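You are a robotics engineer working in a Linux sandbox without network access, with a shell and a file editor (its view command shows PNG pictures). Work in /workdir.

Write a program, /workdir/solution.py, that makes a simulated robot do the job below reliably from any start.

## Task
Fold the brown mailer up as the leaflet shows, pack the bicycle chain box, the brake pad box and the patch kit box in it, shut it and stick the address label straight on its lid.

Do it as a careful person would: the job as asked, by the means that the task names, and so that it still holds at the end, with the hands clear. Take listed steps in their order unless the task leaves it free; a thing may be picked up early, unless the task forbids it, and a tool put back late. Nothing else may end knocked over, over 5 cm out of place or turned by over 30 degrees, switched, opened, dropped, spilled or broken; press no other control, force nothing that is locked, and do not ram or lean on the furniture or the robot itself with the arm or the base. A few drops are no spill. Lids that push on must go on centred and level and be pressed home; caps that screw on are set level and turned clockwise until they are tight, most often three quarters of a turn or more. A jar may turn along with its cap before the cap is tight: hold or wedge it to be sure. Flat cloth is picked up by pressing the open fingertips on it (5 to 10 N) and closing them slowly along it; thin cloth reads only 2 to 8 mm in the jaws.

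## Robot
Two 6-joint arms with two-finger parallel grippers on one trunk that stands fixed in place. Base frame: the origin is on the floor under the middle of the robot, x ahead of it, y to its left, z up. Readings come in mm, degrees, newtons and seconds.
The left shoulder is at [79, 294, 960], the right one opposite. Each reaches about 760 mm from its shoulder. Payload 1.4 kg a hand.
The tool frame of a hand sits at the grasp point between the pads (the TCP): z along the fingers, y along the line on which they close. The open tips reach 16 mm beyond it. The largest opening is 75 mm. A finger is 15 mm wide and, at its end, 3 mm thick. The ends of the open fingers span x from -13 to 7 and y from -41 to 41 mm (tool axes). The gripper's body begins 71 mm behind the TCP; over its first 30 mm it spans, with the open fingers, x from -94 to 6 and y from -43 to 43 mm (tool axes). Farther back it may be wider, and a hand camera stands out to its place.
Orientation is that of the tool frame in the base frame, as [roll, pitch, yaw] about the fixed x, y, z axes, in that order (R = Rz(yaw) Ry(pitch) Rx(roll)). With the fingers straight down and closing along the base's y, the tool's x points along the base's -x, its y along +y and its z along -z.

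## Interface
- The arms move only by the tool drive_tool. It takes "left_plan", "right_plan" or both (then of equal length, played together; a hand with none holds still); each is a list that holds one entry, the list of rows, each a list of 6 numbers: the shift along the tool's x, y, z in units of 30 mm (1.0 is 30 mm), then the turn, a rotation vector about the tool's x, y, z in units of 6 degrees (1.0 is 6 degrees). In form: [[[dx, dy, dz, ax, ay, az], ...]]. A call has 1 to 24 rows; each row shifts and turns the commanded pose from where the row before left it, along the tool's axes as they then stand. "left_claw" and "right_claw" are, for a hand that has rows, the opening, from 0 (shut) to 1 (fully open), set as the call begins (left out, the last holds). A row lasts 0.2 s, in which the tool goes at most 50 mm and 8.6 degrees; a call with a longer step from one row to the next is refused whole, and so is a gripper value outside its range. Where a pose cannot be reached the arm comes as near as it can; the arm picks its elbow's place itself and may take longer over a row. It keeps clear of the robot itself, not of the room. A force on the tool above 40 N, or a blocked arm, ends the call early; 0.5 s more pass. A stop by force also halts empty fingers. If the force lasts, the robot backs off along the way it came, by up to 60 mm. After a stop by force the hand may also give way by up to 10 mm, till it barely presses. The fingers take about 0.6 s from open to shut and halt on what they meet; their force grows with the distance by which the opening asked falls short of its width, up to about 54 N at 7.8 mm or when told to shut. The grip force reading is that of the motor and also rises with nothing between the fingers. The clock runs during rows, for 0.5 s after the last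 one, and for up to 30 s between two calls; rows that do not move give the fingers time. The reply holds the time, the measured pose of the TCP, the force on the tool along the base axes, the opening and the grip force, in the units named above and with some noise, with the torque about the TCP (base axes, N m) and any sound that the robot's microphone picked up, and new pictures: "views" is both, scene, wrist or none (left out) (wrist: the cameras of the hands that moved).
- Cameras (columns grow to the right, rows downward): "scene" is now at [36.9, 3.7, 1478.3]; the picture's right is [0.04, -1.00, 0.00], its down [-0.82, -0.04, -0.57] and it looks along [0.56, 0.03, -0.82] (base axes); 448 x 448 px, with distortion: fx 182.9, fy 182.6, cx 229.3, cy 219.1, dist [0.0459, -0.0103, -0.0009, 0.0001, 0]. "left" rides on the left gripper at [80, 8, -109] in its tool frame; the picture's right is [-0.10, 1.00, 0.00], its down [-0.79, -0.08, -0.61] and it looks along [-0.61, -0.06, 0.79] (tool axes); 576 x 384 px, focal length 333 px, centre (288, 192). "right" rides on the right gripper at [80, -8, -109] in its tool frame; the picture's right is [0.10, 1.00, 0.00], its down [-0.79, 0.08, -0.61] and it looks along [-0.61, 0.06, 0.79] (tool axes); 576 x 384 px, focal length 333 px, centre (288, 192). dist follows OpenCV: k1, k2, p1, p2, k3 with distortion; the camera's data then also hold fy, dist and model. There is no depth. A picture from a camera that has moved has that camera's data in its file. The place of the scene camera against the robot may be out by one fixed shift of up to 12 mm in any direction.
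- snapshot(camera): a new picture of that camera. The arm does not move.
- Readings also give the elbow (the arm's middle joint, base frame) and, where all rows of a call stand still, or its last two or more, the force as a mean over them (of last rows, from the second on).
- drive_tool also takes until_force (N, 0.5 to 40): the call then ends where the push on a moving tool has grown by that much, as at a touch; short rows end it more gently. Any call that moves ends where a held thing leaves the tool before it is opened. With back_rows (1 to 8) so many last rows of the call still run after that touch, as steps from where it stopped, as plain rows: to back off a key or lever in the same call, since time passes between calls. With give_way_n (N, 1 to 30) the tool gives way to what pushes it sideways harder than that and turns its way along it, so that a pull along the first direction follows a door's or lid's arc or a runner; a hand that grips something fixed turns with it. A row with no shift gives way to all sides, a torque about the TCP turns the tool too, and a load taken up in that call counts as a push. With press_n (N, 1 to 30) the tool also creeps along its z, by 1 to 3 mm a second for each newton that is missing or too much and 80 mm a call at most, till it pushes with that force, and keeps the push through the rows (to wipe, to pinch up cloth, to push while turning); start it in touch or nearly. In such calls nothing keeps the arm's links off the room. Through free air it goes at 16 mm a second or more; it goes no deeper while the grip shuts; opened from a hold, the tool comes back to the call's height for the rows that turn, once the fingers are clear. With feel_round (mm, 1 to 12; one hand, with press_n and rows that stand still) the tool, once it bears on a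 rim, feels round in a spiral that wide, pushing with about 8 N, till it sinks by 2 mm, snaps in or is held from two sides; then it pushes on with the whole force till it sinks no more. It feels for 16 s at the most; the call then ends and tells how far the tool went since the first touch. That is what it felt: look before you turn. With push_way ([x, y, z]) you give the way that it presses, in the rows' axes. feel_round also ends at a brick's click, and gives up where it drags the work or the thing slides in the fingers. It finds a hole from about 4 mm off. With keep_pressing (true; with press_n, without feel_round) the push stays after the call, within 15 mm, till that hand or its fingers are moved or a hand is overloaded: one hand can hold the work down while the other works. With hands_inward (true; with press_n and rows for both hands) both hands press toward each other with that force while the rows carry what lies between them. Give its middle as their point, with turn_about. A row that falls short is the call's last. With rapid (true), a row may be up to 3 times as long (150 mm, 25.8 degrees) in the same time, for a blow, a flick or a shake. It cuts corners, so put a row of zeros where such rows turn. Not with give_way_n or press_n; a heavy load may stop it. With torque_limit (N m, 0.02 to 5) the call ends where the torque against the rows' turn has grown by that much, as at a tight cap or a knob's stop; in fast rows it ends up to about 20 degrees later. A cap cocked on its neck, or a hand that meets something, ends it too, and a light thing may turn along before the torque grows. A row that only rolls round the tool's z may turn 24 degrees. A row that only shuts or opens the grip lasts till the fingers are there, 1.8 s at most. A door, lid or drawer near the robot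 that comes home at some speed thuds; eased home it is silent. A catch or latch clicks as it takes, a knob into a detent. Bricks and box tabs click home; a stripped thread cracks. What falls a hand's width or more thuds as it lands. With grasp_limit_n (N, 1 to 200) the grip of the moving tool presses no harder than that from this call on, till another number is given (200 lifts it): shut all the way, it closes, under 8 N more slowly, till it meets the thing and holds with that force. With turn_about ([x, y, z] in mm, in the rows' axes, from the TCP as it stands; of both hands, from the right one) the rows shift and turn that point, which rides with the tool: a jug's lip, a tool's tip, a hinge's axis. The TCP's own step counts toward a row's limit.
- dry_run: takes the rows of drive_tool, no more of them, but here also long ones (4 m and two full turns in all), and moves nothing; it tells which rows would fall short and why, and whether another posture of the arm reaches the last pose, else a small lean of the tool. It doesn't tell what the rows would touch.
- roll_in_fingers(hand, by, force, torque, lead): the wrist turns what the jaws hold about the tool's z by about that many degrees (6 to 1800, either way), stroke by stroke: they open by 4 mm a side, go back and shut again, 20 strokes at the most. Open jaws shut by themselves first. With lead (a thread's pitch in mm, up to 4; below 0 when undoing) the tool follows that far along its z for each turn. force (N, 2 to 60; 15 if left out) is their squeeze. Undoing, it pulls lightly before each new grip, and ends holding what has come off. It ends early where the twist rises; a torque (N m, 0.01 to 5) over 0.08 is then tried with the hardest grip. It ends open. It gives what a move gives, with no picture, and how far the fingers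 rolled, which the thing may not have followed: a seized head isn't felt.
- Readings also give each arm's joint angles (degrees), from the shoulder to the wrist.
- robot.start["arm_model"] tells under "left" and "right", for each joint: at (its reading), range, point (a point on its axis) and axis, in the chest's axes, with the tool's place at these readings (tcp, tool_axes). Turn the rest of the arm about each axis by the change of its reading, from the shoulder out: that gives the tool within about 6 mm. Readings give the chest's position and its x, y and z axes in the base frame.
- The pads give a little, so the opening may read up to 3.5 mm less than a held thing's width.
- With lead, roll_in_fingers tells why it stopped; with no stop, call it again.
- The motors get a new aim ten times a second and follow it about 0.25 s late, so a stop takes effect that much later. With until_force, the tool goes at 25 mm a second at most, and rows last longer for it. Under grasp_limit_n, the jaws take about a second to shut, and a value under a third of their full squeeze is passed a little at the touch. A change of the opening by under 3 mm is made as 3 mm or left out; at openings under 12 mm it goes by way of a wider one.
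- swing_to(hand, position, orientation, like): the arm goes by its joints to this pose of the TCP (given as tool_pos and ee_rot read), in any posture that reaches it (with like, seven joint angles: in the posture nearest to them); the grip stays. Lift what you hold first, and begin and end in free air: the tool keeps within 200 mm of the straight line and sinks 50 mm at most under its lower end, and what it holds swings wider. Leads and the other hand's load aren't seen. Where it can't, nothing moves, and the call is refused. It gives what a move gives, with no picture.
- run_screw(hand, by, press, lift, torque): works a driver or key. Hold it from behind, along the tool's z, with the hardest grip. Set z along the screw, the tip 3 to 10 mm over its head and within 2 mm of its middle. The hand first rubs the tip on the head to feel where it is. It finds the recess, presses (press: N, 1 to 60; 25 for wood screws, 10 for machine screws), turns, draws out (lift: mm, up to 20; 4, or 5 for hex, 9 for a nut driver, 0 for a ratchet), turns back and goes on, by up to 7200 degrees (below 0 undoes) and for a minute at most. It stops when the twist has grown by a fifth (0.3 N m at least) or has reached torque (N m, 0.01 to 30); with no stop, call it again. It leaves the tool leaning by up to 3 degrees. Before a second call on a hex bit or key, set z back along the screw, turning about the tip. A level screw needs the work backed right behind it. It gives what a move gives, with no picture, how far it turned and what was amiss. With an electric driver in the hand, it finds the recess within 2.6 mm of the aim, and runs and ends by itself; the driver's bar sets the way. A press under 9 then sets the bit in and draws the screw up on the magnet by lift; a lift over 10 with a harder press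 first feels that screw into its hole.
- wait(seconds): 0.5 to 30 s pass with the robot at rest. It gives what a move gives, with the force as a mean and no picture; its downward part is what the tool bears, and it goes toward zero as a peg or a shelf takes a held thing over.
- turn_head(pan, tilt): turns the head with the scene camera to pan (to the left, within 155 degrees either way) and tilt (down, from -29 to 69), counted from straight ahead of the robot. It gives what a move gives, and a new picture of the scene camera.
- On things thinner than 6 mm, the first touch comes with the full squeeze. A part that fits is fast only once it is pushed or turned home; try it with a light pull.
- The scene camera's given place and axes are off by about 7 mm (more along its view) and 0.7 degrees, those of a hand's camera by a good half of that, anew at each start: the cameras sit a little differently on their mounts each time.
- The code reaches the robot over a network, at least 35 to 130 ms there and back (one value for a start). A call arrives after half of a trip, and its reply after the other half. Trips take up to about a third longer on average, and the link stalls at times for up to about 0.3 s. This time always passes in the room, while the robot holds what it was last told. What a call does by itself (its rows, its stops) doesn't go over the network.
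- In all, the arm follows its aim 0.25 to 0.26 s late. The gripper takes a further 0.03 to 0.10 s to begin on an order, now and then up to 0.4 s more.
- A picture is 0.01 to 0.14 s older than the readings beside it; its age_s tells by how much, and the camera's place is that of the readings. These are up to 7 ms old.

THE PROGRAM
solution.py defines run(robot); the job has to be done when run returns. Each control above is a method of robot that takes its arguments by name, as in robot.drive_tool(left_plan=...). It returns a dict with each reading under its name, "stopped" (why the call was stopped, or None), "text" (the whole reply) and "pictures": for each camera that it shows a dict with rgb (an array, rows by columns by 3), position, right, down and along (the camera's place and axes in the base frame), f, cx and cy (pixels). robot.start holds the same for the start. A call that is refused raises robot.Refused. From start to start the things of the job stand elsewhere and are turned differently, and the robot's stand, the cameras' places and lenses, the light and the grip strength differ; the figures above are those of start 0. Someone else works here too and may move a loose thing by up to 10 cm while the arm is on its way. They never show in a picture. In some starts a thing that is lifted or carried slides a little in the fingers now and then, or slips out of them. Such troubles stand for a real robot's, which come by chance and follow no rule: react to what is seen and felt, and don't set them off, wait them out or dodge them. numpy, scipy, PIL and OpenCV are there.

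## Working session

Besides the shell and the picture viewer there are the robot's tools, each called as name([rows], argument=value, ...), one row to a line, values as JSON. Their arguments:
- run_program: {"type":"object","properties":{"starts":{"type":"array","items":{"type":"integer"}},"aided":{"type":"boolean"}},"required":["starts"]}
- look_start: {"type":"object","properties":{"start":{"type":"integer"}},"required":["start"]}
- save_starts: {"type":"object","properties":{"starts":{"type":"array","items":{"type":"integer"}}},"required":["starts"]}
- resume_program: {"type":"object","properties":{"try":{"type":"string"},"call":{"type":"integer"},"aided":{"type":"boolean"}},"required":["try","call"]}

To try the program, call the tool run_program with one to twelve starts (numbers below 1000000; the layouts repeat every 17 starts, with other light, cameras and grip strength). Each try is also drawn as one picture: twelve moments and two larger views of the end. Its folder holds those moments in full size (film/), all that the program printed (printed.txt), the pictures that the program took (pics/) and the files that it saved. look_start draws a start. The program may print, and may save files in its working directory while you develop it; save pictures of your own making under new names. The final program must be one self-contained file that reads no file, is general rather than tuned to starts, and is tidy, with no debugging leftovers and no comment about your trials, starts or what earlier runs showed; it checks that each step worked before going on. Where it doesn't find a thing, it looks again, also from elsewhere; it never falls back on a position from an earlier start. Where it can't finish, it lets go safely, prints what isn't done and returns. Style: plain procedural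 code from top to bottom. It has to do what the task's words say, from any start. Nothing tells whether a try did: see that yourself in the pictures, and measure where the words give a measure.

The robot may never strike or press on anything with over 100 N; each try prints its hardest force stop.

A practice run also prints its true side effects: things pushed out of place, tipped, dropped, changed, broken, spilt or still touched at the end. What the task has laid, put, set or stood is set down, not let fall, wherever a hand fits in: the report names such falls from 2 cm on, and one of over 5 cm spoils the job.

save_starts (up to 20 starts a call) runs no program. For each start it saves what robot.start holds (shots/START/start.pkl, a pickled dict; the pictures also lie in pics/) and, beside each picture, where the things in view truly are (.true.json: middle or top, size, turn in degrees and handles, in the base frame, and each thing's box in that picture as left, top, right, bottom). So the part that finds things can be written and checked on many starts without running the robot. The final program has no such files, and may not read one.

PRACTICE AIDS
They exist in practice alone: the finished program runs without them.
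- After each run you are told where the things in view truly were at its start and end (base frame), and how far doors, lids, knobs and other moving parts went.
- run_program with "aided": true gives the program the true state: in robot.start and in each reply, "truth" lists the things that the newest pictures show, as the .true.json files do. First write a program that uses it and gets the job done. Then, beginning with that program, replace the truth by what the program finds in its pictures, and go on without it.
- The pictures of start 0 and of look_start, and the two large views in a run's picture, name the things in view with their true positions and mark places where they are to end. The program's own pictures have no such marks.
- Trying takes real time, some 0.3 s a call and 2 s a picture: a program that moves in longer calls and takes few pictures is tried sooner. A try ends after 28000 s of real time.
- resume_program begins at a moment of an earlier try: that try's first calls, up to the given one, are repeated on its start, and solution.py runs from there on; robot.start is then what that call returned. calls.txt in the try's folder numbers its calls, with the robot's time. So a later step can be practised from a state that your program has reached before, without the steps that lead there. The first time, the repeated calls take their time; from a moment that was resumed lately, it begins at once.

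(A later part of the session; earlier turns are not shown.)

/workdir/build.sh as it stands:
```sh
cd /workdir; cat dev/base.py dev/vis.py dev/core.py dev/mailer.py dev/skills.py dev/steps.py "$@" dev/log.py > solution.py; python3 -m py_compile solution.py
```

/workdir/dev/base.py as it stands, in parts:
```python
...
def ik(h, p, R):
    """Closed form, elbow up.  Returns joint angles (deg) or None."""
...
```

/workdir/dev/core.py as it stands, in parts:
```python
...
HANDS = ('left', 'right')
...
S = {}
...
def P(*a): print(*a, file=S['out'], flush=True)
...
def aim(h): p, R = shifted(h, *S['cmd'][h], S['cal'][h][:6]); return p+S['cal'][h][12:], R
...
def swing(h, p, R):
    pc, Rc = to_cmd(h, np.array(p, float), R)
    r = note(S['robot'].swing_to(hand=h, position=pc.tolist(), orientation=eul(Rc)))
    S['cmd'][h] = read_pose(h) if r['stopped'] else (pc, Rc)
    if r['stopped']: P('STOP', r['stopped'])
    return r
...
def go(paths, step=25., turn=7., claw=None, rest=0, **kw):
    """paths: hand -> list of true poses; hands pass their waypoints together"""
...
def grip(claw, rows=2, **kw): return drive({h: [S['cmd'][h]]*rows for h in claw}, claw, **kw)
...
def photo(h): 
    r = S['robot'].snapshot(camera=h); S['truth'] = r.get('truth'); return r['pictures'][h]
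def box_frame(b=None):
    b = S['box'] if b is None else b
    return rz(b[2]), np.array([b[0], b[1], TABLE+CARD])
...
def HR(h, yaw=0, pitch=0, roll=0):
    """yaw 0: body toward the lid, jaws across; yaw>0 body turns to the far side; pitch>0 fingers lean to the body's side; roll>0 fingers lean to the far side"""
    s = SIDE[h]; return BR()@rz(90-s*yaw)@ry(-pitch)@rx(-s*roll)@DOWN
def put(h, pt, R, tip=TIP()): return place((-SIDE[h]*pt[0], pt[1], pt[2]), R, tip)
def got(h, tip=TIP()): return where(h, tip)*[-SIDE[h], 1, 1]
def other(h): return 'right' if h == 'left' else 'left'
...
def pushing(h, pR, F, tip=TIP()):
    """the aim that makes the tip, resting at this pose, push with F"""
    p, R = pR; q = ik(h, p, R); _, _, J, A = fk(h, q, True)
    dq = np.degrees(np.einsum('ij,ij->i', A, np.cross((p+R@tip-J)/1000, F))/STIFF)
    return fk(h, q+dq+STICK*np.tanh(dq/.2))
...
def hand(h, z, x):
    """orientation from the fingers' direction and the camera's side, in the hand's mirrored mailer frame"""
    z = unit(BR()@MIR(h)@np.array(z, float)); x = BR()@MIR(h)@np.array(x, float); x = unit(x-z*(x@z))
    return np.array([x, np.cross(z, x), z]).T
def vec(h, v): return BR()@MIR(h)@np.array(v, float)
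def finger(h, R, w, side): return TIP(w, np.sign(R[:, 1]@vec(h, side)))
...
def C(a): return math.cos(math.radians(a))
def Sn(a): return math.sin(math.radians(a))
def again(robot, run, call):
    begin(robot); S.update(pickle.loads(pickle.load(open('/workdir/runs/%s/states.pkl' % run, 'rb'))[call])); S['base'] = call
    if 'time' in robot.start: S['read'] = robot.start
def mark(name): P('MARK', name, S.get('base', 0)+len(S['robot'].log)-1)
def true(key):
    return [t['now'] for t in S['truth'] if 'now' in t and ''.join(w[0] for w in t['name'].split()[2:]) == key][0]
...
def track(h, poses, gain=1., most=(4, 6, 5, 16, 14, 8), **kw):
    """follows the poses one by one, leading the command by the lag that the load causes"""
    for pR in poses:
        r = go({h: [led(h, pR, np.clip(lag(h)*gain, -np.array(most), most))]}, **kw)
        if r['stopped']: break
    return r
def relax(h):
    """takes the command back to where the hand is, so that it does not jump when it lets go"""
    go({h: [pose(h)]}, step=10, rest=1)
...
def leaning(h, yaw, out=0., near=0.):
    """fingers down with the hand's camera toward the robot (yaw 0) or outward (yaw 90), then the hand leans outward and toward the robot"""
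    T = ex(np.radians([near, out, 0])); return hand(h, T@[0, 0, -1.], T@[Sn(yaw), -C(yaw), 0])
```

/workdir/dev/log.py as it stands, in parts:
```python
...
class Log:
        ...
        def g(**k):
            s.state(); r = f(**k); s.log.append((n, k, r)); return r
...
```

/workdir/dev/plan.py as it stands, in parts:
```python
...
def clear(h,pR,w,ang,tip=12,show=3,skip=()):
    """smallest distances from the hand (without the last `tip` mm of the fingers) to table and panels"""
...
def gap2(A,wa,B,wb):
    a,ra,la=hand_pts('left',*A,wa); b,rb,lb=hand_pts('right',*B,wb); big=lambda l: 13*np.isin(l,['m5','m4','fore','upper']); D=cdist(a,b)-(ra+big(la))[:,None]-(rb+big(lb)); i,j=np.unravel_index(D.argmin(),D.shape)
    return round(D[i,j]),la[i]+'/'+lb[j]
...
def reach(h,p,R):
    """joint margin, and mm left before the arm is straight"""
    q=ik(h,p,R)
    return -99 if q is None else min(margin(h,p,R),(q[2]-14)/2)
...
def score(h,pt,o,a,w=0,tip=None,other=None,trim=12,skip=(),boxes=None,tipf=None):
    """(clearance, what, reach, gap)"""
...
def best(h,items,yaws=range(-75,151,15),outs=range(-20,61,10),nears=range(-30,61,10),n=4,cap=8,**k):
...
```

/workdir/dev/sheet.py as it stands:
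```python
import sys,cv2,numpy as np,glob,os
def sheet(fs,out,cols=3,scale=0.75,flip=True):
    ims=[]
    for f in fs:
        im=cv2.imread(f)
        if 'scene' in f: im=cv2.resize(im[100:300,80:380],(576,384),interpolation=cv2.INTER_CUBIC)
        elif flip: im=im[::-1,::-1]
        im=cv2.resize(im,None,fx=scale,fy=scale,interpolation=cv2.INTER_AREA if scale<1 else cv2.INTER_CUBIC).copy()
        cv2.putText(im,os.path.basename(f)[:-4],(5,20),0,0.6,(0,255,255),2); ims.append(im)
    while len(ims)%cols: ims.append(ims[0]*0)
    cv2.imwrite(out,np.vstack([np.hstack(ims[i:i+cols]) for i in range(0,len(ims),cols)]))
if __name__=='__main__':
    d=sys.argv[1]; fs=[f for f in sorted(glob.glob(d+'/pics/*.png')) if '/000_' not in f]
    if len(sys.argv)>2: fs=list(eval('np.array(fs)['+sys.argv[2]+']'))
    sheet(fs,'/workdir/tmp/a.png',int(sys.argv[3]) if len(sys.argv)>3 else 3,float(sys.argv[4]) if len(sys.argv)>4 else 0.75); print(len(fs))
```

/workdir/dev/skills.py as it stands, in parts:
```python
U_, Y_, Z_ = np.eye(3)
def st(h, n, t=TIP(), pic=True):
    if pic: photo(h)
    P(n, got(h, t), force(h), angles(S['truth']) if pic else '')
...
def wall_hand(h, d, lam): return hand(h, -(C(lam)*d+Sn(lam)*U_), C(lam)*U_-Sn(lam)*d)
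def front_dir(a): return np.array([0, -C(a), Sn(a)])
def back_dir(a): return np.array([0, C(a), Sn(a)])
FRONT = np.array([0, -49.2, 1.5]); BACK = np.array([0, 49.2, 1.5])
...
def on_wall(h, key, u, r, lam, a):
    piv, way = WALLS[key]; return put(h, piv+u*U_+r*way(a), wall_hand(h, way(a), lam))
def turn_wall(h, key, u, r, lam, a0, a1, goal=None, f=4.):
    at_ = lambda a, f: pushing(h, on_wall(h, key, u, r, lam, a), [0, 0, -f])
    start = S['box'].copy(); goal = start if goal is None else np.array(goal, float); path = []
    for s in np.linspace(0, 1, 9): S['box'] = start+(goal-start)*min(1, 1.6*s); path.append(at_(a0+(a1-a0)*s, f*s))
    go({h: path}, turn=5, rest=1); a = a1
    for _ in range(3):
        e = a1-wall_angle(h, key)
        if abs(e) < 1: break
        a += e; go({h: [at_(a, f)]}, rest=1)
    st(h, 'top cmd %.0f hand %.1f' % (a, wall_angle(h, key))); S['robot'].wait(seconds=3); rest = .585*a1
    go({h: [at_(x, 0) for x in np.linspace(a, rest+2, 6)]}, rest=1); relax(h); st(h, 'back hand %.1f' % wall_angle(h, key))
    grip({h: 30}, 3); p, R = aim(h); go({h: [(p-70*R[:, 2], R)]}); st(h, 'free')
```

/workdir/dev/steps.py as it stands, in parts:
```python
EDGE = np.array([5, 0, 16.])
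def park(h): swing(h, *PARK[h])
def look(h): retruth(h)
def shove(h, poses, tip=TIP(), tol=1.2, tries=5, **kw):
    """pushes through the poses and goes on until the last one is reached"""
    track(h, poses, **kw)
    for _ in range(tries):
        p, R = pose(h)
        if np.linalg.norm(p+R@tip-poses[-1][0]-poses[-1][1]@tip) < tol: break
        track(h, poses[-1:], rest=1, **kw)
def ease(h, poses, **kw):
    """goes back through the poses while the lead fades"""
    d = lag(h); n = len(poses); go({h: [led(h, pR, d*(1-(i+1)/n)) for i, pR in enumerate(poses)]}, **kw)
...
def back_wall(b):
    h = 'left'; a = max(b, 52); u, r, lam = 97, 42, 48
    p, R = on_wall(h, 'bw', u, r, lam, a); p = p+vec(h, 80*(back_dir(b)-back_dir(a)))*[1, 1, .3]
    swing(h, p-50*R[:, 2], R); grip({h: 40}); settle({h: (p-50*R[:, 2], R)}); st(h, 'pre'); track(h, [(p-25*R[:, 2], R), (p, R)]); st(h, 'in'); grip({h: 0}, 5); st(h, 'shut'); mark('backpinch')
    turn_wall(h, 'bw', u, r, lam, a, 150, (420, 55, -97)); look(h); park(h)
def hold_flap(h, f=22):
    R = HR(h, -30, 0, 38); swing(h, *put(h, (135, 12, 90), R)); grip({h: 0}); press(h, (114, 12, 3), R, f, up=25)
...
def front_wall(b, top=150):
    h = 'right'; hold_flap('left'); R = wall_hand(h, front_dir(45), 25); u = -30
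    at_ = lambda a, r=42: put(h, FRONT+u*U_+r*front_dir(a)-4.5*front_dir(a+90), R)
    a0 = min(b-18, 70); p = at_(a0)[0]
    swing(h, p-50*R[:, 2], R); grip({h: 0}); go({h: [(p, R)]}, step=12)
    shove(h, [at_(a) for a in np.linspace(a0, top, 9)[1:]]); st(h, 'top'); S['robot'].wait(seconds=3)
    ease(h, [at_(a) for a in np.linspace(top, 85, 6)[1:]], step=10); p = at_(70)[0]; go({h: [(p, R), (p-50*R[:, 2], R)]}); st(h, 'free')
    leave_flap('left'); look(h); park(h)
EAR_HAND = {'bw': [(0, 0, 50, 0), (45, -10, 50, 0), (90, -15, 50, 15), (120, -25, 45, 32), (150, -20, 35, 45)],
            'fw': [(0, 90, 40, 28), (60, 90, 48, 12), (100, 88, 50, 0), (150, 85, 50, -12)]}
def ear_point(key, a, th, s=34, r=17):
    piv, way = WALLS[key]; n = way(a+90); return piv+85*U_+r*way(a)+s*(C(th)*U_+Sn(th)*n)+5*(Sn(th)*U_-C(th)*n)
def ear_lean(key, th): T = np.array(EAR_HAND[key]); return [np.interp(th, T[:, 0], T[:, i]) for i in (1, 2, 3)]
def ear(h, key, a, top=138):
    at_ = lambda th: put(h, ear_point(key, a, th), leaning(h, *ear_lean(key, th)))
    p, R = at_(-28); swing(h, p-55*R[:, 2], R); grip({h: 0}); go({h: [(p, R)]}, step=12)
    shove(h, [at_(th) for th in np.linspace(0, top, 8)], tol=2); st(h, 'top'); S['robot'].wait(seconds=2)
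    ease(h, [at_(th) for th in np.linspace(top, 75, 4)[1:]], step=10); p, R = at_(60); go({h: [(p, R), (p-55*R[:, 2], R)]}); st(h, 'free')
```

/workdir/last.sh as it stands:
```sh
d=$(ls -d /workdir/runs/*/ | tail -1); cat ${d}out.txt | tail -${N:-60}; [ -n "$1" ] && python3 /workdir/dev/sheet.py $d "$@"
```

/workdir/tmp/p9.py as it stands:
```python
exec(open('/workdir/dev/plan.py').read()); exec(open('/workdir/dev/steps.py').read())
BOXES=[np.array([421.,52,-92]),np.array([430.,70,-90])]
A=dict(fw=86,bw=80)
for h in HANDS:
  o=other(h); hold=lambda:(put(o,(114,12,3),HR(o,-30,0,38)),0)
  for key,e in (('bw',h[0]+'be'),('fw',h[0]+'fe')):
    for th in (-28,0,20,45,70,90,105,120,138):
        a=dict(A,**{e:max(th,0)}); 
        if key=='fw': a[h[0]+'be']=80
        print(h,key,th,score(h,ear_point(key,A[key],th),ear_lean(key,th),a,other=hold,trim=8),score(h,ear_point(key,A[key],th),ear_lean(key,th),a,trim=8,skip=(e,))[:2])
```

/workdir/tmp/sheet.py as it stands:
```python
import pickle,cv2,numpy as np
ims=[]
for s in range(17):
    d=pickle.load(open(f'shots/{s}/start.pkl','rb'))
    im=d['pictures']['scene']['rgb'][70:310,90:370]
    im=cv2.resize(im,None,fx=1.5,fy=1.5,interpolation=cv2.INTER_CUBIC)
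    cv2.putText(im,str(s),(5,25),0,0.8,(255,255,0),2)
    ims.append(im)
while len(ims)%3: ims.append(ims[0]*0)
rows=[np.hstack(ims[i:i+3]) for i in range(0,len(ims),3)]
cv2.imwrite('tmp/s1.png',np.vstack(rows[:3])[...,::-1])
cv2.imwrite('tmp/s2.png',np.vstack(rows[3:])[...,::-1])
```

View /workdir/tmp/a.png

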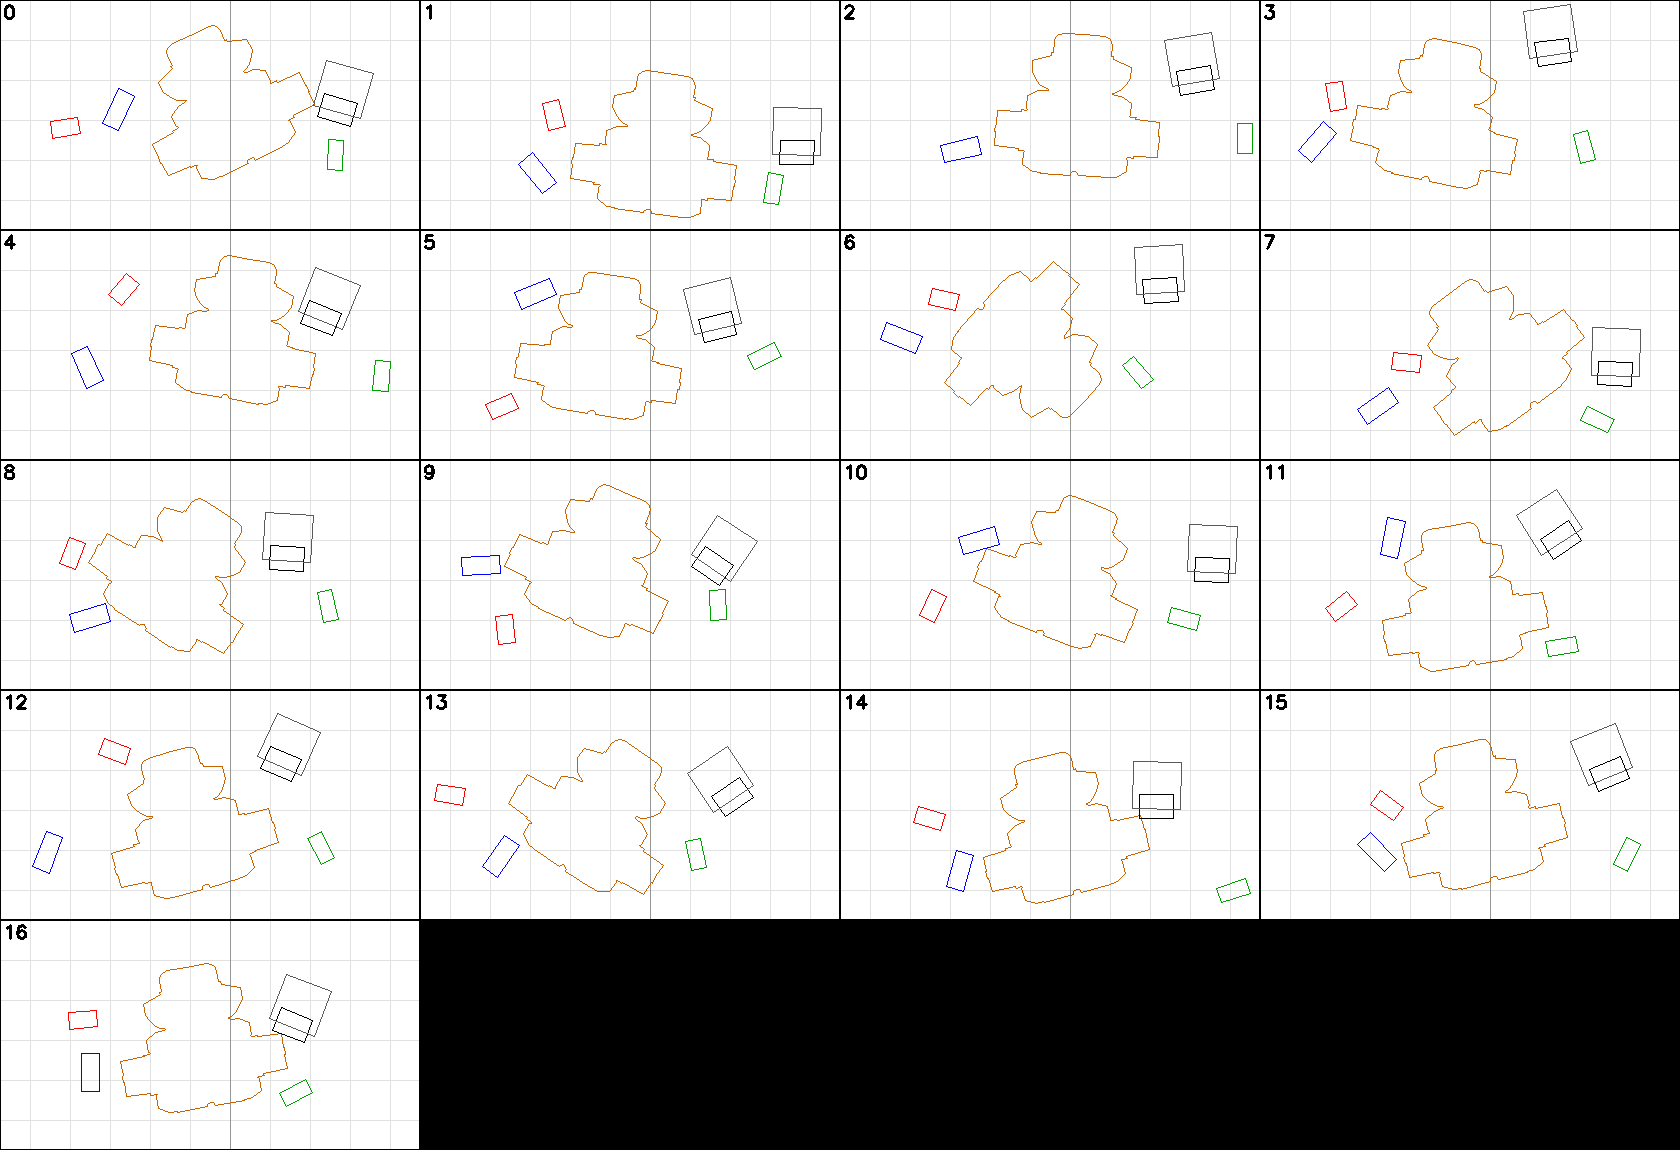

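```bash
cd /workdir; python3 - <<'E'
s=open('dev/steps.py').read()
s=s.replace("(120, -25, 45, 32), (150, -20, 35, 45)]","(120, -30, 48, 26), (150, -48, 42, 30)]")
s=s.replace("turn_wall(h, 'bw', u, r, lam, a, 150, (420, 55, -97)); look(h); park(h)","back_over(a)")
s+='''def back_over(a, top=151):
    h = 'left'; u, r, lam = 97, 42, 48
    def poke():
        R = leaning('right', 20, 15, -15); at_ = lambda a: put('right', BACK+20*U_+44*back_dir(a)-4*back_dir(a+90), R)
        p = at_(118)[0]; swing('right', p-40*R[:, 2], R); grip({'right': 0}); go({'right': [(p, R), at_(135)]}, step=12)
        shove('right', [at_(x) for x in (140, 146, top)], tol=1); st('right', 'poked'); S['robot'].wait(seconds=2)
        ease('right', [at_(140), at_(125)], step=10); go({'right': [(p-60*R[:, 2], R)]}); park('right')
    turn_wall(h, 'bw', u, r, lam, a, 150, (420, 95, -95), poke=poke); look(h); park(h)
'''
open('dev/steps.py','w').write(s)
s=open('dev/skills.py').read()
s=s.replace("goal=None, f=4.):","goal=None, f=4., poke=None):").replace("S['robot'].wait(seconds=3); rest = .585*a1","poke() if poke else S['robot'].wait(seconds=3); rest = .585*a1")
open('dev/skills.py','w').write(s)
E
cat > dev/e25.py <<'E'
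def main(robot):
    again(robot,'032_start12',100)
    back_over(52); mark('back')
    front_wall(true('fw')); mark('front')
    hold_flap('left',28); mark('held')
    ear('right','bw',true('bw')); ear('right','fw',true('fw')); look('right'); park('right'); mark('ears')
E
python3 tmp/p9.py | sed 's/np.float64//g' | grep 'left bw 1'; sh build.sh dev/e25.py
```

```text
left bw 105 ((6.6), 'lbe/f-', 40, 99) ((15.0), 'llw/body')
left bw 120 ((8.2), 'lbe/f-', 43, 99) ((15.4), 'llw/body')
left bw 138 ((5.6), 'lbe/f-', 48, 99) ((11.8), 'llw/body')
```

resume_program(try="032_start12", call=100, aided=true)

```text
start 12: the program ran to its end; ended at 139 s after 0 calls; force stops 0; side effects: spares mailer left dust is still touched; spares mailer left back ear is still touched; picture: runs/033_start12/film.png
truly, at the start (base frame, mm): brown mailer middle [404.0, 88.0, 751.0], turned -74.0 degrees; bicycle chain box middle [394.0, 456.0, 760.0], turned -21.0 degrees; brown mailer inside top [408.0, 89.0, 753.0], turned -74.0 degrees; brake pad box middle [646.0, 288.0, 759.0], turned -110.0 degrees; patch kit box middle [405.0, -228.0, 760.0], turned 27.0 degrees; address label middle [615.0, -127.0, 826.0], turned -114.0 degrees; brown mailer left wall top middle [363.0, 229.0, 751.0], turned to -0.0 degrees (shut 90.0, open 0.0); brown mailer left inner wall middle [355.0, 258.0, 751.0], turned to -0.0 degrees (shut 90.0, open 0.0); brown mailer left outer wall middle [372.0, 199.0, 751.0], turned to -0.0 degrees (shut 90.0, open 0.0); brown mailer left front ear middle [302.0, 169.0, 751.0], turned to -0.0 degrees (shut 90.0, open 0.0); brown mailer right front ear middle [361.0, -35.0, 751.0], turned to -0.0 degrees (shut 90.0, open 0.0);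 brown mailer left back ear middle [447.0, 211.0, 751.0], turned to 0.0 degrees (shut 90.0, open 0.0); brown mailer front wall middle [331.0, 67.0, 751.0], turned to 0.0 degrees (shut 90.0, open 0.0); brown mailer right outer wall middle [436.0, -24.0, 751.0], turned to -0.0 degrees (shut 90.0, open 0.0); brown mailer right wall top middle [445.0, -53.0, 751.0], turned to -0.0 degrees (shut 90.0, open 0.0); brown mailer right inner wall middle [453.0, -82.0, 751.0], turned to -0.0 degrees (shut 90.0, open 0.0)
truly, at the end (base frame, mm): brown mailer middle [385.0, 37.0, 751.0], turned -67.0 degrees; bicycle chain box middle [394.0, 456.0, 760.0], turned -21.0 degrees; brown mailer inside top [388.0, 38.0, 753.0], turned -67.0 degrees; brake pad box middle [646.0, 288.0, 759.0], turned -110.0 degrees; patch kit box middle [405.0, -228.0, 760.0], turned 27.0 degrees; address label middle [615.0, -127.0, 826.0], turned -114.0 degrees; brown mailer left back ear middle [404.0, 160.0, 772.0], turned to 0.6 degrees (shut 90.0, open 0.0); brown mailer left lid wing middle [452.0, 170.0, 832.0], turned to 0.4 degrees (shut 90.0, open 0.0); brown mailer left outer wall middle [340.0, 144.0, 752.0], turned to 0.7 degrees (shut 90.0, open 0.0); brown mailer left wall top middle [328.0, 172.0, 752.0], turned to 0.1 degrees (shut 90.0, open 0.0); brown mailer back wall middle [446.0, 62.0, 773.0], turned to 51.2 degrees (shut 90.0, open 0.0); brown mailer left inner wall middle [317.0, 200.0, 753.0], turned to -0.0 degrees (shut 90.0, open 0.0); brown mailer lid middle [489.0, 80.0, 832.0], turned to 0.4 degrees (shut 90.0, open 0.0); brown mailer left front ear middle [282.0, 109.0, 771.0], turned to 0.0 degrees (shut 90.0, open 0.0); brown mailer tuck flap middle [530.0, 97.0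, 887.0], turned to -0.0 degrees (shut 90.0, open 0.0); brown mailer front wall middle [322.0, 11.0, 771.0], turned to 46.9 degrees (shut 90.0, open 0.0)
truly, parts that move: brown mailer left wall top turns from 90 (shut) to 0 (open) degrees: -0 at the start, -0 to 0.1 on the way, 0.1 at the end; brown mailer left inner wall turns from 90 (shut) to 0 (open) degrees: -0 at the start, -0 to -0 on the way, -0 at the end; brown mailer left outer wall turns from 90 (shut) to 0 (open) degrees: -0 at the start, -0 to 1.8 on the way, 0.7 at the end; brown mailer left front ear turns from 90 (shut) to 0 (open) degrees: -0 at the start, -0 to -0 on the way, 0 at the end; brown mailer right front ear turns from 90 (shut) to 0 (open) degrees: -0 at the start, -0 to -0 on the way, 0 at the end; brown mailer left back ear turns from 90 (shut) to 0 (open) degrees: 0 at the start, 0 to 0.6 on the way, 0.6 at the end; brown mailer front wall turns from 90 (shut) to 0 (open) degrees: 0 at the start, 0 to 84.4 on the way, 46.9 at the end; brown mailer right outer wall turns from 90 (shut) to 0 (open) degrees: -0 at the start, -0 to 1.7 on the way, 0.7 at the end
```

```bash
cd /workdir; sh last.sh
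```

```text
; look(h); park(h)
    ~~~~~~~~~^^^^^^^^^^^^^^^^^^^^^^^^^^^^^^^^^^^^^^^^^^^^^^^^^^^^^^^
  File "solution.py", line 418, in turn_wall
    for s in np.linspace(0, 1, 9): S['box'] = start+(goal-start)*min(1, 1.6*s); path.append(at_(a0+(a1-a0)*s, f*s))
                                                                                            ~~~^^^^^^^^^^^^^^^^^^^
  File "solution.py", line 416, in <lambda>
    at_ = lambda a, f: pushing(h, on_wall(h, key, u, r, lam, a), [0, 0, -f])
                       ~~~~~~~^^^^^^^^^^^^^^^^^^^^^^^^^^^^^^^^^^^^^^^^^^^^^^
  File "solution.py", line 283, in pushing
    p, R = pR; q = ik(h, p, R); _, _, J, A = fk(h, q, True)
                                             ~~^^^^^^^^^^^^
  File "solution.py", line 26, in fk
    M = rod(a, np.radians(q[i])); R = M@R; t = M@(t-p)+p
                          ~^^^
TypeError: 'NoneType' object is not subscriptable
```

```bash
cd /workdir; cat > tmp/p10.py <<'E'
exec(open('/workdir/dev/plan.py').read()); exec(open('/workdir/dev/steps.py').read())
start=np.array([392,35,-67.])
for goal in ((420,55,-97),(420,95,-95),(420,95,-105),(440,95,-95),(440,95,-105),(450,95,-100),(420,75,-100),(440,75,-100)):
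    goal=np.array(goal,float); out=[]
    for s in np.linspace(0,1,9):
        S['box']=start+(goal-start)*min(1,1.6*s); out.append(round(reach('left',*on_wall('left','bw',97,42,48,52+98*s))))
    print(goal,out,ik('left',*on_wall('left','bw',97,42,48,150)))
E
python3 tmp/p10.py
```

```text
[420.  55. -97.] [30, 35, 39, 41, 37, 27, 27, 27, 12] [  6.2  47.2 149.2 -75.9  41.3 -90.6]
[420.  95. -95.] [30, 35, 39, 41, 32, 21, 21, 21, 16] [ -1.7  46.  150.9 -72.4  36.3 -95.7]
[ 420.   95. -105.] [30, 35, 39, 34, 21, 6, 4, 4, 6] [  -4.3   43.1  140.   -45.1   26.7 -111.6]
[440.  95. -95.] [30, 35, 39, 41, 32, 21, 21, 21, 20] [ -1.6  45.9 146.4 -68.   36.4 -95.6]
[ 440.   95. -105.] [30, 35, 39, 34, 21, 6, 4, 4, 7] [  -4.1   44.3  135.2  -41.8   26.9 -111.2]
[ 450.   95. -100.] [30, 35, 39, 38, 26, 13, 13, 13, 16] [  -3.    45.2  138.9  -54.    31.3 -102.5]
[ 420.   75. -100.] [30, 35, 39, 40, 30, 18, 18, 18, 20] [  0.8  45.3 146.5 -65.3  34.3 -98.1]
[ 440.   75. -100.] [30, 35, 39, 40, 30, 18, 18, 18, 20] [  0.8  45.7 141.8 -61.   34.3 -98.2]
```

```bash
cd /workdir; sed -i "s/    back_over(52); mark('back')/    S['box']=np.array([392.8,34.6,-67.2]); back_over(52); mark('back')/" dev/e25.py; sh build.sh dev/e25.py
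```

```text
(no output)
```

resume_program(try="032_start12", call=100, aided=true)

```text
start 12: the program ran to its end; ended at 145 s after 4 calls; force stops 0; side effects: spares mailer left dust is still touched; spares mailer left back ear is still touched; picture: runs/034_start12/film.png
truly, at the start (base frame, mm): brown mailer middle [404.0, 88.0, 751.0], turned -74.0 degrees; bicycle chain box middle [394.0, 456.0, 760.0], turned -21.0 degrees; brown mailer inside top [408.0, 89.0, 753.0], turned -74.0 degrees; brake pad box middle [646.0, 288.0, 759.0], turned -110.0 degrees; patch kit box middle [405.0, -228.0, 760.0], turned 27.0 degrees; address label middle [615.0, -127.0, 826.0], turned -114.0 degrees; brown mailer left wall top middle [363.0, 229.0, 751.0], turned to -0.0 degrees (shut 90.0, open 0.0); brown mailer left inner wall middle [355.0, 258.0, 751.0], turned to -0.0 degrees (shut 90.0, open 0.0); brown mailer left outer wall middle [372.0, 199.0, 751.0], turned to -0.0 degrees (shut 90.0, open 0.0); brown mailer left front ear middle [302.0, 169.0, 751.0], turned to -0.0 degrees (shut 90.0, open 0.0); brown mailer right front ear middle [361.0, -35.0, 751.0], turned to -0.0 degrees (shut 90.0, open 0.0); brown mailer left back ear middle [447.0, 211.0, 751.0], turned to 0.0 degrees (shut 90.0, open 0.0); brown mailer front wall middle [331.0, 67.0, 751.0], turned to 0.0 degrees (shut 90.0, open 0.0); brown mailer right outer wall middle [436.0, -24.0, 751.0], turned to -0.0 degrees (shut 90.0, open 0.0); brown mailer right wall top middle [445.0, -53.0, 751.0], turned to -0.0 degrees (shut 90.0, open 0.0); brown mailer right inner wall middle [453.0, -82.0, 751.0], turned to -0.0 degrees (shut 90.0, open 0.0)
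truly, at the end (base frame, mm): brown mailer middle [404.0, 79.0, 769.0], turned -92.0 degrees; bicycle chain box middle [394.0, 456.0, 760.0], turned -21.0 degrees; brake pad box middle [646.0, 288.0, 759.0], turned -110.0 degrees; patch kit box middle [405.0, -228.0, 760.0], turned 27.0 degrees; address label middle [615.0, -127.0, 826.0], turned -114.0 degrees; brown mailer left back ear middle [439.0, 185.0, 774.0], turned to -7.7 degrees (shut 90.0, open 0.0); brown mailer left outer wall middle [409.0, 194.0, 755.0], turned to 5.9 degrees (shut 90.0, open 0.0); brown mailer left wall top middle [410.0, 225.0, 754.0], turned to 1.4 degrees (shut 90.0, open 0.0); brown mailer left lid wing middle [375.0, 185.0, 818.0], turned to 1.9 degrees (shut 90.0, open 0.0); brown mailer left inner wall middle [411.0, 255.0, 754.0], turned to 1.0 degrees (shut 90.0, open 0.0); brown mailer left front ear middle [341.0, 189.0, 769.0], turned to 0.3 degrees (shut 90.0, open 0.0); brown mailer back wall middle [432.0, 81.0, 788.0], turned to 138.7 degrees (shut 90.0, open 0.0); brown mailer lid middle [372.0, 90.0, 832.0], turned to 3.8 degrees (shut 90.0, open 0.0); brown mailer front wall middle [336.0, 84.0, 785.0], turned to 45.5 degrees (shut 90.0, open 0.0); brown mailer tuck flap middle [313.0, 98.0, 872.0], turned to -0.0 degrees (shut 90.0, open 0.0); brown mailer right lid wing middle [367.0, -6.0, 846.0], turned to 0.2 degrees (shut 90.0, open 0.0)
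truly, parts that move: brown mailer left wall top turns from 90 (shut) to 0 (open) degrees: -0 at the start, -0 to 1.6 on the way, 1.4 at the end; brown mailer left inner wall turns from 90 (shut) to 0 (open) degrees: -0 at the start, -0 to 1 on the way, 1 at the end; brown mailer left outer wall turns from 90 (shut) to 0 (open) degrees: -0 at the start, -0 to 6 on the way, 5.9 at the end; brown mailer left front ear turns from 90 (shut) to 0 (open) degrees: -0 at the start, -0 to 0.3 on the way, 0.3 at the end; brown mailer right front ear turns from 90 (shut) to 0 (open) degrees: -0 at the start, -0 to -0 on the way, -0 at the end; brown mailer left back ear turns from 90 (shut) to 0 (open) degrees: 0 at the start, -7.8 to 0.6 on the way, -7.7 at the end; brown mailer front wall turns from 90 (shut) to 0 (open) degrees: 0 at the start, 0 to 46.9 on the way, 45.5 at the end; brown mailer right outer wall turns from 90 (shut) to 0 (open) degrees: -0 at the start, -0 to -0 on the way, -0 at the end
```

```bash
cd /workdir; sh last.sh
```

```text
top cmd 150 hand 149.4 [86.5  9.1 31.8] [  0.1   2.1 -12.1] bw=139 fw=46 l=4 lbe=-8 liw=1 llw=2 low=6 lwt=1 B[404  79 769] -92 t9
lse S['robot'].wait(seconds=3); rest = .585*a1
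                                                               ~~~~^^
  File "solution.py", line 502, in poke
    p = at_(118)[0]; swing('right', p-40*R[:, 2], R); grip({'right': 0}); go({'right': [(p, R), at_(135)]}, step=12)
                     ~~~~~^^^^^^^^^^^^^^^^^^^^^^^^^^
  File "solution.py", line 156, in swing
    r = note(S['robot'].swing_to(hand=h, position=pc.tolist(), orientation=eul(Rc)))
             ~~~~~~~~~~~~~~~~~~~^^^^^^^^^^^^^^^^^^^^^^^^^^^^^^^^^^^^^^^^^^^^^^^^^^^
  File "solution.py", line 524, in g
    s.state(); r = f(**k); s.log.append((n, k, r)); return r
                   ~^^^^^
    return self._answer()
           ~~~~~~~~~~~~^^
Refused: it found no way there; nothing moved
```

```bash
cd /workdir; cat > tmp/p10.py <<'E'
exec(open('/workdir/dev/plan.py').read()); exec(open('/workdir/dev/steps.py').read())
BOXES=[np.array([420.,95,-95])]
L=lambda:(on_wall('left','bw',97,42,48,150),3)
pt=lambda a,u:BACK+u*U_+44*back_dir(a)-4*back_dir(a+90)
for u in (20,50):
  print(score('right',pt(140,u),(20,15,-15),dict(bw=140,fw=46),other=L))
  best('right',[(pt(140,u),dict(bw=140,fw=46)),(pt(140,u)+[5,10,50],dict(bw=140,fw=46))],yaws=range(-60,151,30),outs=(0,15,30),nears=(-25,-10,0),other=L)
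E
python3 tmp/p10.py | sed 's/np.float64//g'
```

```text
(-99, '', -99, 0)
   ((-60, 15, -10), ((8.3), 'l/f-'), 13, 99)
   ((-30, 30, -10), ((7.4), 'l/f-'), 20, 99)
   ((150, 30, -25), ((9.0), 'l/f+'), 8, 99)
   ((120, 30, -10), ((6.4), 'bw/f+'), 23, 82)
(-99, '', -99, 0)
   ((-60, 15, -10), ((8.3), 'l/f-'), 19, 99)
   ((-30, 30, -10), ((7.4), 'l/f-'), 24, 99)
   ((120, 15, -10), ((7.8), 'l/f+'), 12, 84)
   ((90, 15, 0), ((7.1), 'l/f+'), 18, 79)
```

```bash
cd /workdir; sed -i "s/leaning('right', 20, 15, -15)/leaning('right', -35, 26, -10)/" dev/steps.py; cat > tmp/p10.py <<'E'
exec(open('/workdir/dev/plan.py').read()); exec(open('/workdir/dev/steps.py').read())
S['box']=np.array([420.,95,-95]); R=leaning('right', -35, 26, -10)
for a,so in((118,40),(118,0),(151,0)):
    p,_=put('right', BACK+20*U_+44*back_dir(a)-4*back_dir(a+90), R); print(reach('right',p-so*R[:,2],R))
S['box']=np.array([420.,92,-94]); h='right'; R = wall_hand(h, front_dir(45), 25)
for a,so in((30,50),(30,0),(150,0),(70,50)):
    p,_=put(h, FRONT-30*U_+42*front_dir(a)-4.5*front_dir(a+90), R); print(reach('right',p-so*R[:,2],R),gap2(put('left',(114,12,3),HR('left',-30,0,38)),0,(p,R),0))
print(reach('left',*put('left',(135,12,90),HR('left',-30,0,38))),put('left',(135,12,90),HR('left',-30,0,38))[0])
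for key in ('bw','fw'):
    print([round(reach(h,*(lambda p,R:(p-so*R[:,2],R))(*put(h, ear_point(key, 86, th), leaning(h, *ear_lean(key, th)))))) for th,so in((-28,55),(-28,0),(60,0),(138,0),(60,55))])
E
python3 tmp/p10.py | sed 's/np.float64//g'; sh build.sh dev/e25.py
```

```text
16.75986690464637
17.4140137995511
23.083422581652545
50.230191863654404 (47, 'cam/f-')
46.44738313710334 (47, 'cam/f-')
43.00313065179105 (45, 'cam/f+')
49.43066556007018 (43, 'cam/f-')
47.26550379878265 [437.1 234.7 852.6]
[35, 34, 46, 35, 43]
[20, 29, 44, 43, 38]
```

resume_program(try="032_start12", call=100, aided=true)

```text
start 12: the program ran to its end; ended at 240 s after 79 calls; force stops 0; side effects: spares mailer left side is still touched; picture: runs/035_start12/film.png
truly, at the start (base frame, mm): brown mailer middle [404.0, 88.0, 751.0], turned -74.0 degrees; bicycle chain box middle [394.0, 456.0, 760.0], turned -21.0 degrees; brown mailer inside top [408.0, 89.0, 753.0], turned -74.0 degrees; brake pad box middle [646.0, 288.0, 759.0], turned -110.0 degrees; patch kit box middle [405.0, -228.0, 760.0], turned 27.0 degrees; address label middle [615.0, -127.0, 826.0], turned -114.0 degrees; brown mailer left wall top middle [363.0, 229.0, 751.0], turned to -0.0 degrees (shut 90.0, open 0.0); brown mailer left inner wall middle [355.0, 258.0, 751.0], turned to -0.0 degrees (shut 90.0, open 0.0); brown mailer left outer wall middle [372.0, 199.0, 751.0], turned to -0.0 degrees (shut 90.0, open 0.0); brown mailer left front ear middle [302.0, 169.0, 751.0], turned to -0.0 degrees (shut 90.0, open 0.0); brown mailer right front ear middle [361.0, -35.0, 751.0], turned to -0.0 degrees (shut 90.0, open 0.0); brown mailer left back ear middle [447.0,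 211.0, 751.0], turned to 0.0 degrees (shut 90.0, open 0.0); brown mailer front wall middle [331.0, 67.0, 751.0], turned to 0.0 degrees (shut 90.0, open 0.0); brown mailer right outer wall middle [436.0, -24.0, 751.0], turned to -0.0 degrees (shut 90.0, open 0.0); brown mailer right wall top middle [445.0, -53.0, 751.0], turned to -0.0 degrees (shut 90.0, open 0.0); brown mailer right inner wall middle [453.0, -82.0, 751.0], turned to -0.0 degrees (shut 90.0, open 0.0)
truly, at the end (base frame, mm): brown mailer middle [425.0, 95.0, 752.0], turned -89.0 degrees; bicycle chain box middle [394.0, 456.0, 760.0], turned -21.0 degrees; brown mailer inside top [429.0, 95.0, 753.0], turned -89.0 degrees; brake pad box middle [646.0, 288.0, 759.0], turned -110.0 degrees; patch kit box middle [405.0, -228.0, 760.0], turned 27.0 degrees; address label middle [615.0, -127.0, 826.0], turned -114.0 degrees; brown mailer left outer wall middle [423.0, 211.0, 751.0], turned to -0.0 degrees (shut 90.0, open 0.0); brown mailer left wall top middle [423.0, 241.0, 752.0], turned to 1.2 degrees (shut 90.0, open 0.0); brown mailer left back ear middle [480.0, 201.0, 776.0], turned to -0.6 degrees (shut 90.0, open 0.0); brown mailer left inner wall middle [422.0, 271.0, 753.0], turned to 0.9 degrees (shut 90.0, open 0.0); brown mailer left front ear middle [371.0, 200.0, 777.0], turned to -1.2 degrees (shut 90.0, open 0.0); brown mailer right wall top middle [427.0, -52.0, 752.0], turned to 0.1 degrees (shut 90.0, open 0.0); brown mailer right inner wall middle [427.0, -82.0, 752.0], turned to 0.0 degrees (shut 90.0, open 0.0); brown mailer right back ear middle [463.0, 5.0, 783.0], turned to 76.2 degrees (shut 90.0, open 0.0); brown mailer right outer wall middle [426.0, -21.0, 752.0],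 turned to -0.0 degrees (shut 90.0, open 0.0); brown mailer right lid wing middle [506.0, -1.0, 849.0], turned to 0.2 degrees (shut 90.0, open 0.0)
truly, parts that move: brown mailer left wall top turns from 90 (shut) to 0 (open) degrees: -0 at the start, -0 to 1.6 on the way, 1.2 at the end; brown mailer left inner wall turns from 90 (shut) to 0 (open) degrees: -0 at the start, -0 to 1 on the way, 0.9 at the end; brown mailer left outer wall turns from 90 (shut) to 0 (open) degrees: -0 at the start, -0 to 6 on the way, -0 at the end; brown mailer left front ear turns from 90 (shut) to 0 (open) degrees: -0 at the start, -12 to 0.7 on the way, -1.2 at the end; brown mailer right front ear turns from 90 (shut) to 0 (open) degrees: -0 at the start, -12 to -0 on the way, -1.2 at the end; brown mailer left back ear turns from 90 (shut) to 0 (open) degrees: 0 at the start, -7.8 to 0.6 on the way, -0.6 at the end; brown mailer front wall turns from 90 (shut) to 0 (open) degrees: 0 at the start, 0 to 142.2 on the way, 84 at the end; brown mailer right outer wall turns from 90 (shut) to 0 (open) degrees: -0 at the start, -0 to -0 on the way, -0 at the end
```

```bash
cd /workdir; sh last.sh
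```

```text
top cmd 150 hand 149.4 [86.5  9.1 31.8] [  0.1   2.1 -12.1] bw=139 fw=46 l=4 lbe=-8 liw=1 llw=2 low=6 lwt=1 B[404  79 769] -92 t9
poked [19.5 12.4 25. ] [-4.2 -2.9 -3.5] bw=140 fw=43 l=4 lbe=-6 lfe=1 liw=1 llw=2 low=5 lwt=1 rbe=-12 B[397  80 760] -95 t5
back hand 89.9 [96.4 51.2 46.6] [-0.3 -0.5  0.2] bw=90 fw=43 lbe=-1 liw=1 lwt=1 B[416  95 753] -93 t1
free [146.9  47.4  86.1] [2.7 5.4 0. ] bw=82 fw=43 lbe=-1 liw=1 lwt=1 B[415  95 751] -93 t0
box [422.8  92.6 -93.2] bw=82 fw=43 lbe=-1 liw=1 lwt=1 B[415  95 751] -93 t0
MARK back 127
top [-32.3 -11.2  30.5] [-1.3  4.6 -5.6] bw=82 fw=142 lbe=-1 lfe=-12 liw=1 lwt=1 rfe=-12 B[425  95 751] -89 t0
free [ -9.3 -96.9  70. ] [ 4.  -1.2  0.7] bw=82 fw=84 lbe=-1 lfe=-1 liw=1 lwt=1 rfe=-1 B[425  95 752] -89 t0
box [432.8  92.6 -89.2] bw=82 fw=84 lbe=-1 lfe=-1 lwt=1 rfe=-1 B[425  95 752] -89 t0
MARK front 157
MARK held 161
top [62.2 25.1 23.1] [-1.4  1.6 -0.3] bw=72 lbe=-1 lfe=-1 liw=1 lwt=1 rbe=133 rfe=-1 B[425  95 752] -89 t0
free [147.5  22.   55.9] [ 0.1  0.8 -0.8] lbe=-1 lfe=-1 liw=1 lwt=1 rbe=76 B[425  95 752] -89 t0
Traceback (most recent call last):
  File "solution.py", line 530, in run
    try: main(L)
         ~~~~^^^
  File "solution.py", line 511, in main
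    ear('right','bw',true('bw')); ear('right','fw',true('fw')); look('right'); park('right'); mark('ears')
                                                   ~~~~^^^^^^
  File "solution.py", line 319, in true
    return [t['now'] for t in S['truth'] if 'now' in t and ''.join(w[0] for w in t['name'].split()[2:]) == key][0]
           ~~~~~~~~~~~~~~~~~~~~~~~~~~~~~~~~~~~~~~~~~~~~~~~~~~~~~~~~~~~~~~~~~~~~~~~~~~~~~~~~~~~~~~~~~~~~~~~~~~~~^^^
IndexError: list index out of range
```

```bash
cd /workdir; python3 - <<'E'
s=open('dev/core.py').read()
s=s.replace("S['truth'] = r.get('truth'); return r['pictures'][h]","S['truth'] = r.get('truth')\n    S.setdefault('known', {}).update({''.join(w[0] for w in t['name'].split()[2:]): t['now'] for t in S['truth'] or [] if 'now' in t and t['name'].startswith('brown')})\n    return r['pictures'][h]")
s=s.replace("""    return [t['now'] for t in S['truth'] if 'now' in t and ''.join(w[0] for w in t['name'].split()[2:]) == key][0]""","    return S['known'][key]")
open('dev/core.py','w').write(s)
E
tail -5 runs/035_start12/calls.txt; grep -n "def photo" -A4 dev/core.py
```

```text
175 233.9 s snapshot
176 236.5 s wait
177 238.3 s drive_tool
178 239.7 s drive_tool
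179 239.8 s snapshot
72:def photo(h): 
73-    r = S['robot'].snapshot(camera=h); S['truth'] = r.get('truth')
74-    S.setdefault('known', {}).update({''.join(w[0] for w in t['name'].split()[2:]): t['now'] for t in S['truth'] or [] if 'now' in t and t['name'].startswith('brown')})
75-    return r['pictures'][h]
76-def box_frame(b=None):
```

```bash
cd /workdir; cat >> dev/steps.py <<'E'
def side_hand(h, out, near=35): return hand(h, (-Sn(out)*C(near), Sn(near), -C(out)*C(near)), (-Sn(out)*Sn(near), -C(near), -C(out)*Sn(near)))
def side_up(h, n=6.):
    R = side_hand(h, 32, 25); pivot = np.array([147, 20, 0.]); way = lambda a: U_*C(a)+Z_*Sn(a)
    arc = lambda a, r: put(h, pivot+way(a)*r, R, EDGE)
    push = lambda a, r, n, up: pushing(h, arc(a, r), vec(h, -n*way(a)+up*way(a+90)), EDGE)
    def radius(): g = got(h, EDGE)-pivot; return np.hypot(g[0], g[2])
    swing(h, *put(h, pivot+U_*70+Z_*45, R, EDGE)); grip({h: 0})
    go({h: [put(h, pivot+U_*70+Z_*6, R, EDGE), push(0, 70, 0, -2)]}, step=8, rest=1)
    go({h: [push(0, 60, 1, -2), push(0, 60, .7*n, -2)]}, step=6, rest=1)
    go({h: [push(0, radius(), n, -2)]}, step=6, rest=1); st(h, 'edge', EDGE)
    for a, f in ((10, 1), (20, .9), (30, .7), (40, .5)): go({h: [push(a, min(radius(), 62), n*f, 1.5)]}, step=5)
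    st(h, 'caught', EDGE)
    shove(h, [put(h, (u, y, z), side_hand(h, out, near)) for u, y, z, out, near in ((175, 18, 42, 36, 27), (155, 14, 45, 40, 30), (135, 9, 46, 44, 33), (118, 4, 46, 48, 35), (104, 0, 46, 50, 35), (93, 0, 46, 50, 35))], tol=2)
    st(h, 'side up')
ROLL = ((50, 20, 44), (50, 40, 41), (48, 60, 40), (36, 58, 40), (24, 55, 40), (12, 52, 38), (4, 46, 33), (0, 36, 26), (0, 24, 20), (0, 12, 20))
def roll_pose(h, out, w, z): R = side_hand(h, out); return put(h, (91, 0, z), R, finger(h, R, w, U_))
def roll_in(h):
    for out, w, z in ROLL:
        r = track(h, [roll_pose(h, out, w, z)], claw={h: w}, rest=1); R = side_hand(h, out); st(h, 'roll %d %d' % (out, w), finger(h, R, S['read'][h+'_width'], U_)); sound(r)
    sound(grip({h: 0}, 5)); st(h, 'shut %.1f' % S['read'][h+'_width'])
    relax(h); grip({h: 35}, 3); p, R = aim(h); go({h: [(p-70*R[:, 2], R)]}); st(h, 'free')
def sound(r):
    for l in r['text'].split('\n'):
        if 'sound' in l or 'click' in l: P('SOUND', l[:100])
E
cat > tmp/p11.py <<'E'
exec(open('/workdir/dev/plan.py').read()); exec(open('/workdir/dev/steps.py').read())
S['box']=np.array([430.,93,-90])
for h in HANDS:
  k=h[0]; A=dict(fw=85,bw=84,**{k+'fe':80,k+'be':80}); o=other(h); H=(put(o,(114,12,3),HR(o,-30,0,38)),0)
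  def rep(n,pR,w,a): print(h,n,round(reach(h,*pR)),clear(h,pR,w,a,8),gap2(pR,w,*H) if h=='left' else gap2(*H,pR,w))
  rep('catch',put(h,(206,20,0),side_hand(h,32,25),EDGE),0,A)
  for u,y,z,out,near in ((155,14,45,40,30),(118,4,46,48,35),(93,0,46,50,35)): rep(u,put(h,(u,y,z),side_hand(h,out,near)),0,A)
  for (out,w,z),ps in zip(ROLL,(0,25,52,70,88,105,125,145,162,176)): rep((out,w),roll_pose(h,out,w,z),w,dict(A,**{k+'ow':90,k+'wt':ps/2,k+'iw':ps/2,k+'fe':90,k+'be':90}))
E
python3 tmp/p11.py
```

```text
left catch 51 table/f+ 3 liw/f- 6 lwt/f- 54 (312, 'f-/f+')
left 155 47 liw/f+ 41 lwt/f+ 43 table/f+ 44 (262, 'f-/f+')
left 118 36 lfe/f- 25 lbe/f- 29 low/f+ 41 (225, 'f-/f+')
left 93 34 lfe/f+ 4 lbe/f- 15 llw/f- 35 (201, 'f-/f+')
left (50, 20) 34 liw/f- -1 low/f+ 3 lwt/f- 4 (189, 'f-/f+')
left (50, 40) 33 liw/f- -1 low/f+ 3 lfe/f+ 6 (181, 'f-/f+')
left (48, 60) 34 liw/f- -1 low/f+ 2 lfe/f+ 6 (167, 'f-/body')
left (36, 58) 36 liw/f- -0 low/f+ 2 lfe/f+ 5 (160, 'f-/f+')
left (24, 55) 39 low/f+ 1 liw/f- 2 lfe/f+ 4 (154, 'f-/f+')
left (12, 52) 43 low/f+ 0 liw/f- 2 lwt/f+ 3 (149, 'f-/f+')
left (4, 46) 45 low/f+ -0 lwt/f+ 1 lfe/f+ 3 (149, 'f-/body')
left (0, 36) 46 low/f+ -1 lwt/f+ -1 lfe/f+ 3 (152, 'f-/body')
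left (0, 24) 45 low/f+ -1 lwt/f+ -1 lfe/f+ 3 (158, 'body/body')
left (0, 12) 44 low/f+ -1 lwt/f+ -1 liw/f- 1 (164, 'body/body')
right catch 53 table/f- 3 riw/f+ 6 rwt/f+ 54 (312, 'f-/f+')
right 155 47 riw/f- 41 rwt/f- 43 table/f- 44 (262, 'f-/f+')
right 118 41 rfe/f+ 25 rbe/f+ 29 row/f- 41 (225, 'f-/f+')
right 93 42 rfe/f- 4 rbe/f- 15 rlw/f+ 35 (201, 'f-/f+')
right (50, 20) 43 riw/f+ -1 row/f- 3 rwt/f+ 4 (189, 'f-/f+')
right (50, 40) 44 riw/f+ -1 row/f- 3 rfe/f- 6 (181, 'f-/f+')
right (48, 60) 46 riw/f+ -1 row/f- 2 rfe/f- 6 (167, 'body/f+')
right (36, 58) 53 riw/f+ -0 row/f- 2 rfe/f- 5 (160, 'f-/f+')
right (24, 55) 50 row/f- 1 riw/f+ 2 rfe/f- 4 (154, 'f-/f+')
right (12, 52) 45 row/f- 0 riw/f+ 2 rwt/f- 3 (149, 'f-/f+')
right (4, 46) 41 row/f- -0 rwt/f- 1 rfe/f- 3 (149, 'body/f+')
right (0, 36) 40 row/f- -1 rwt/f- -1 rfe/f- 3 (150, 'body/m5')
right (0, 24) 41 row/f- -1 rwt/f- -1 rfe/f- 3 (152, 'body/m5')
right (0, 12) 42 row/f- -1 rwt/f- -1 riw/f+ 1 (157, 'body/m5')
```

```bash
cd /workdir; cat > dev/e26.py <<'E'
def main(robot):
    again(robot,'035_start12',179)
    ear('right','fw',84); look('right'); mark('ears')
    side_up('right'); photo('left'); mark('sideup')
    roll_in('right'); photo('left'); mark('rolled')
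E
sh build.sh dev/e26.py
```

```text
(no output)
```

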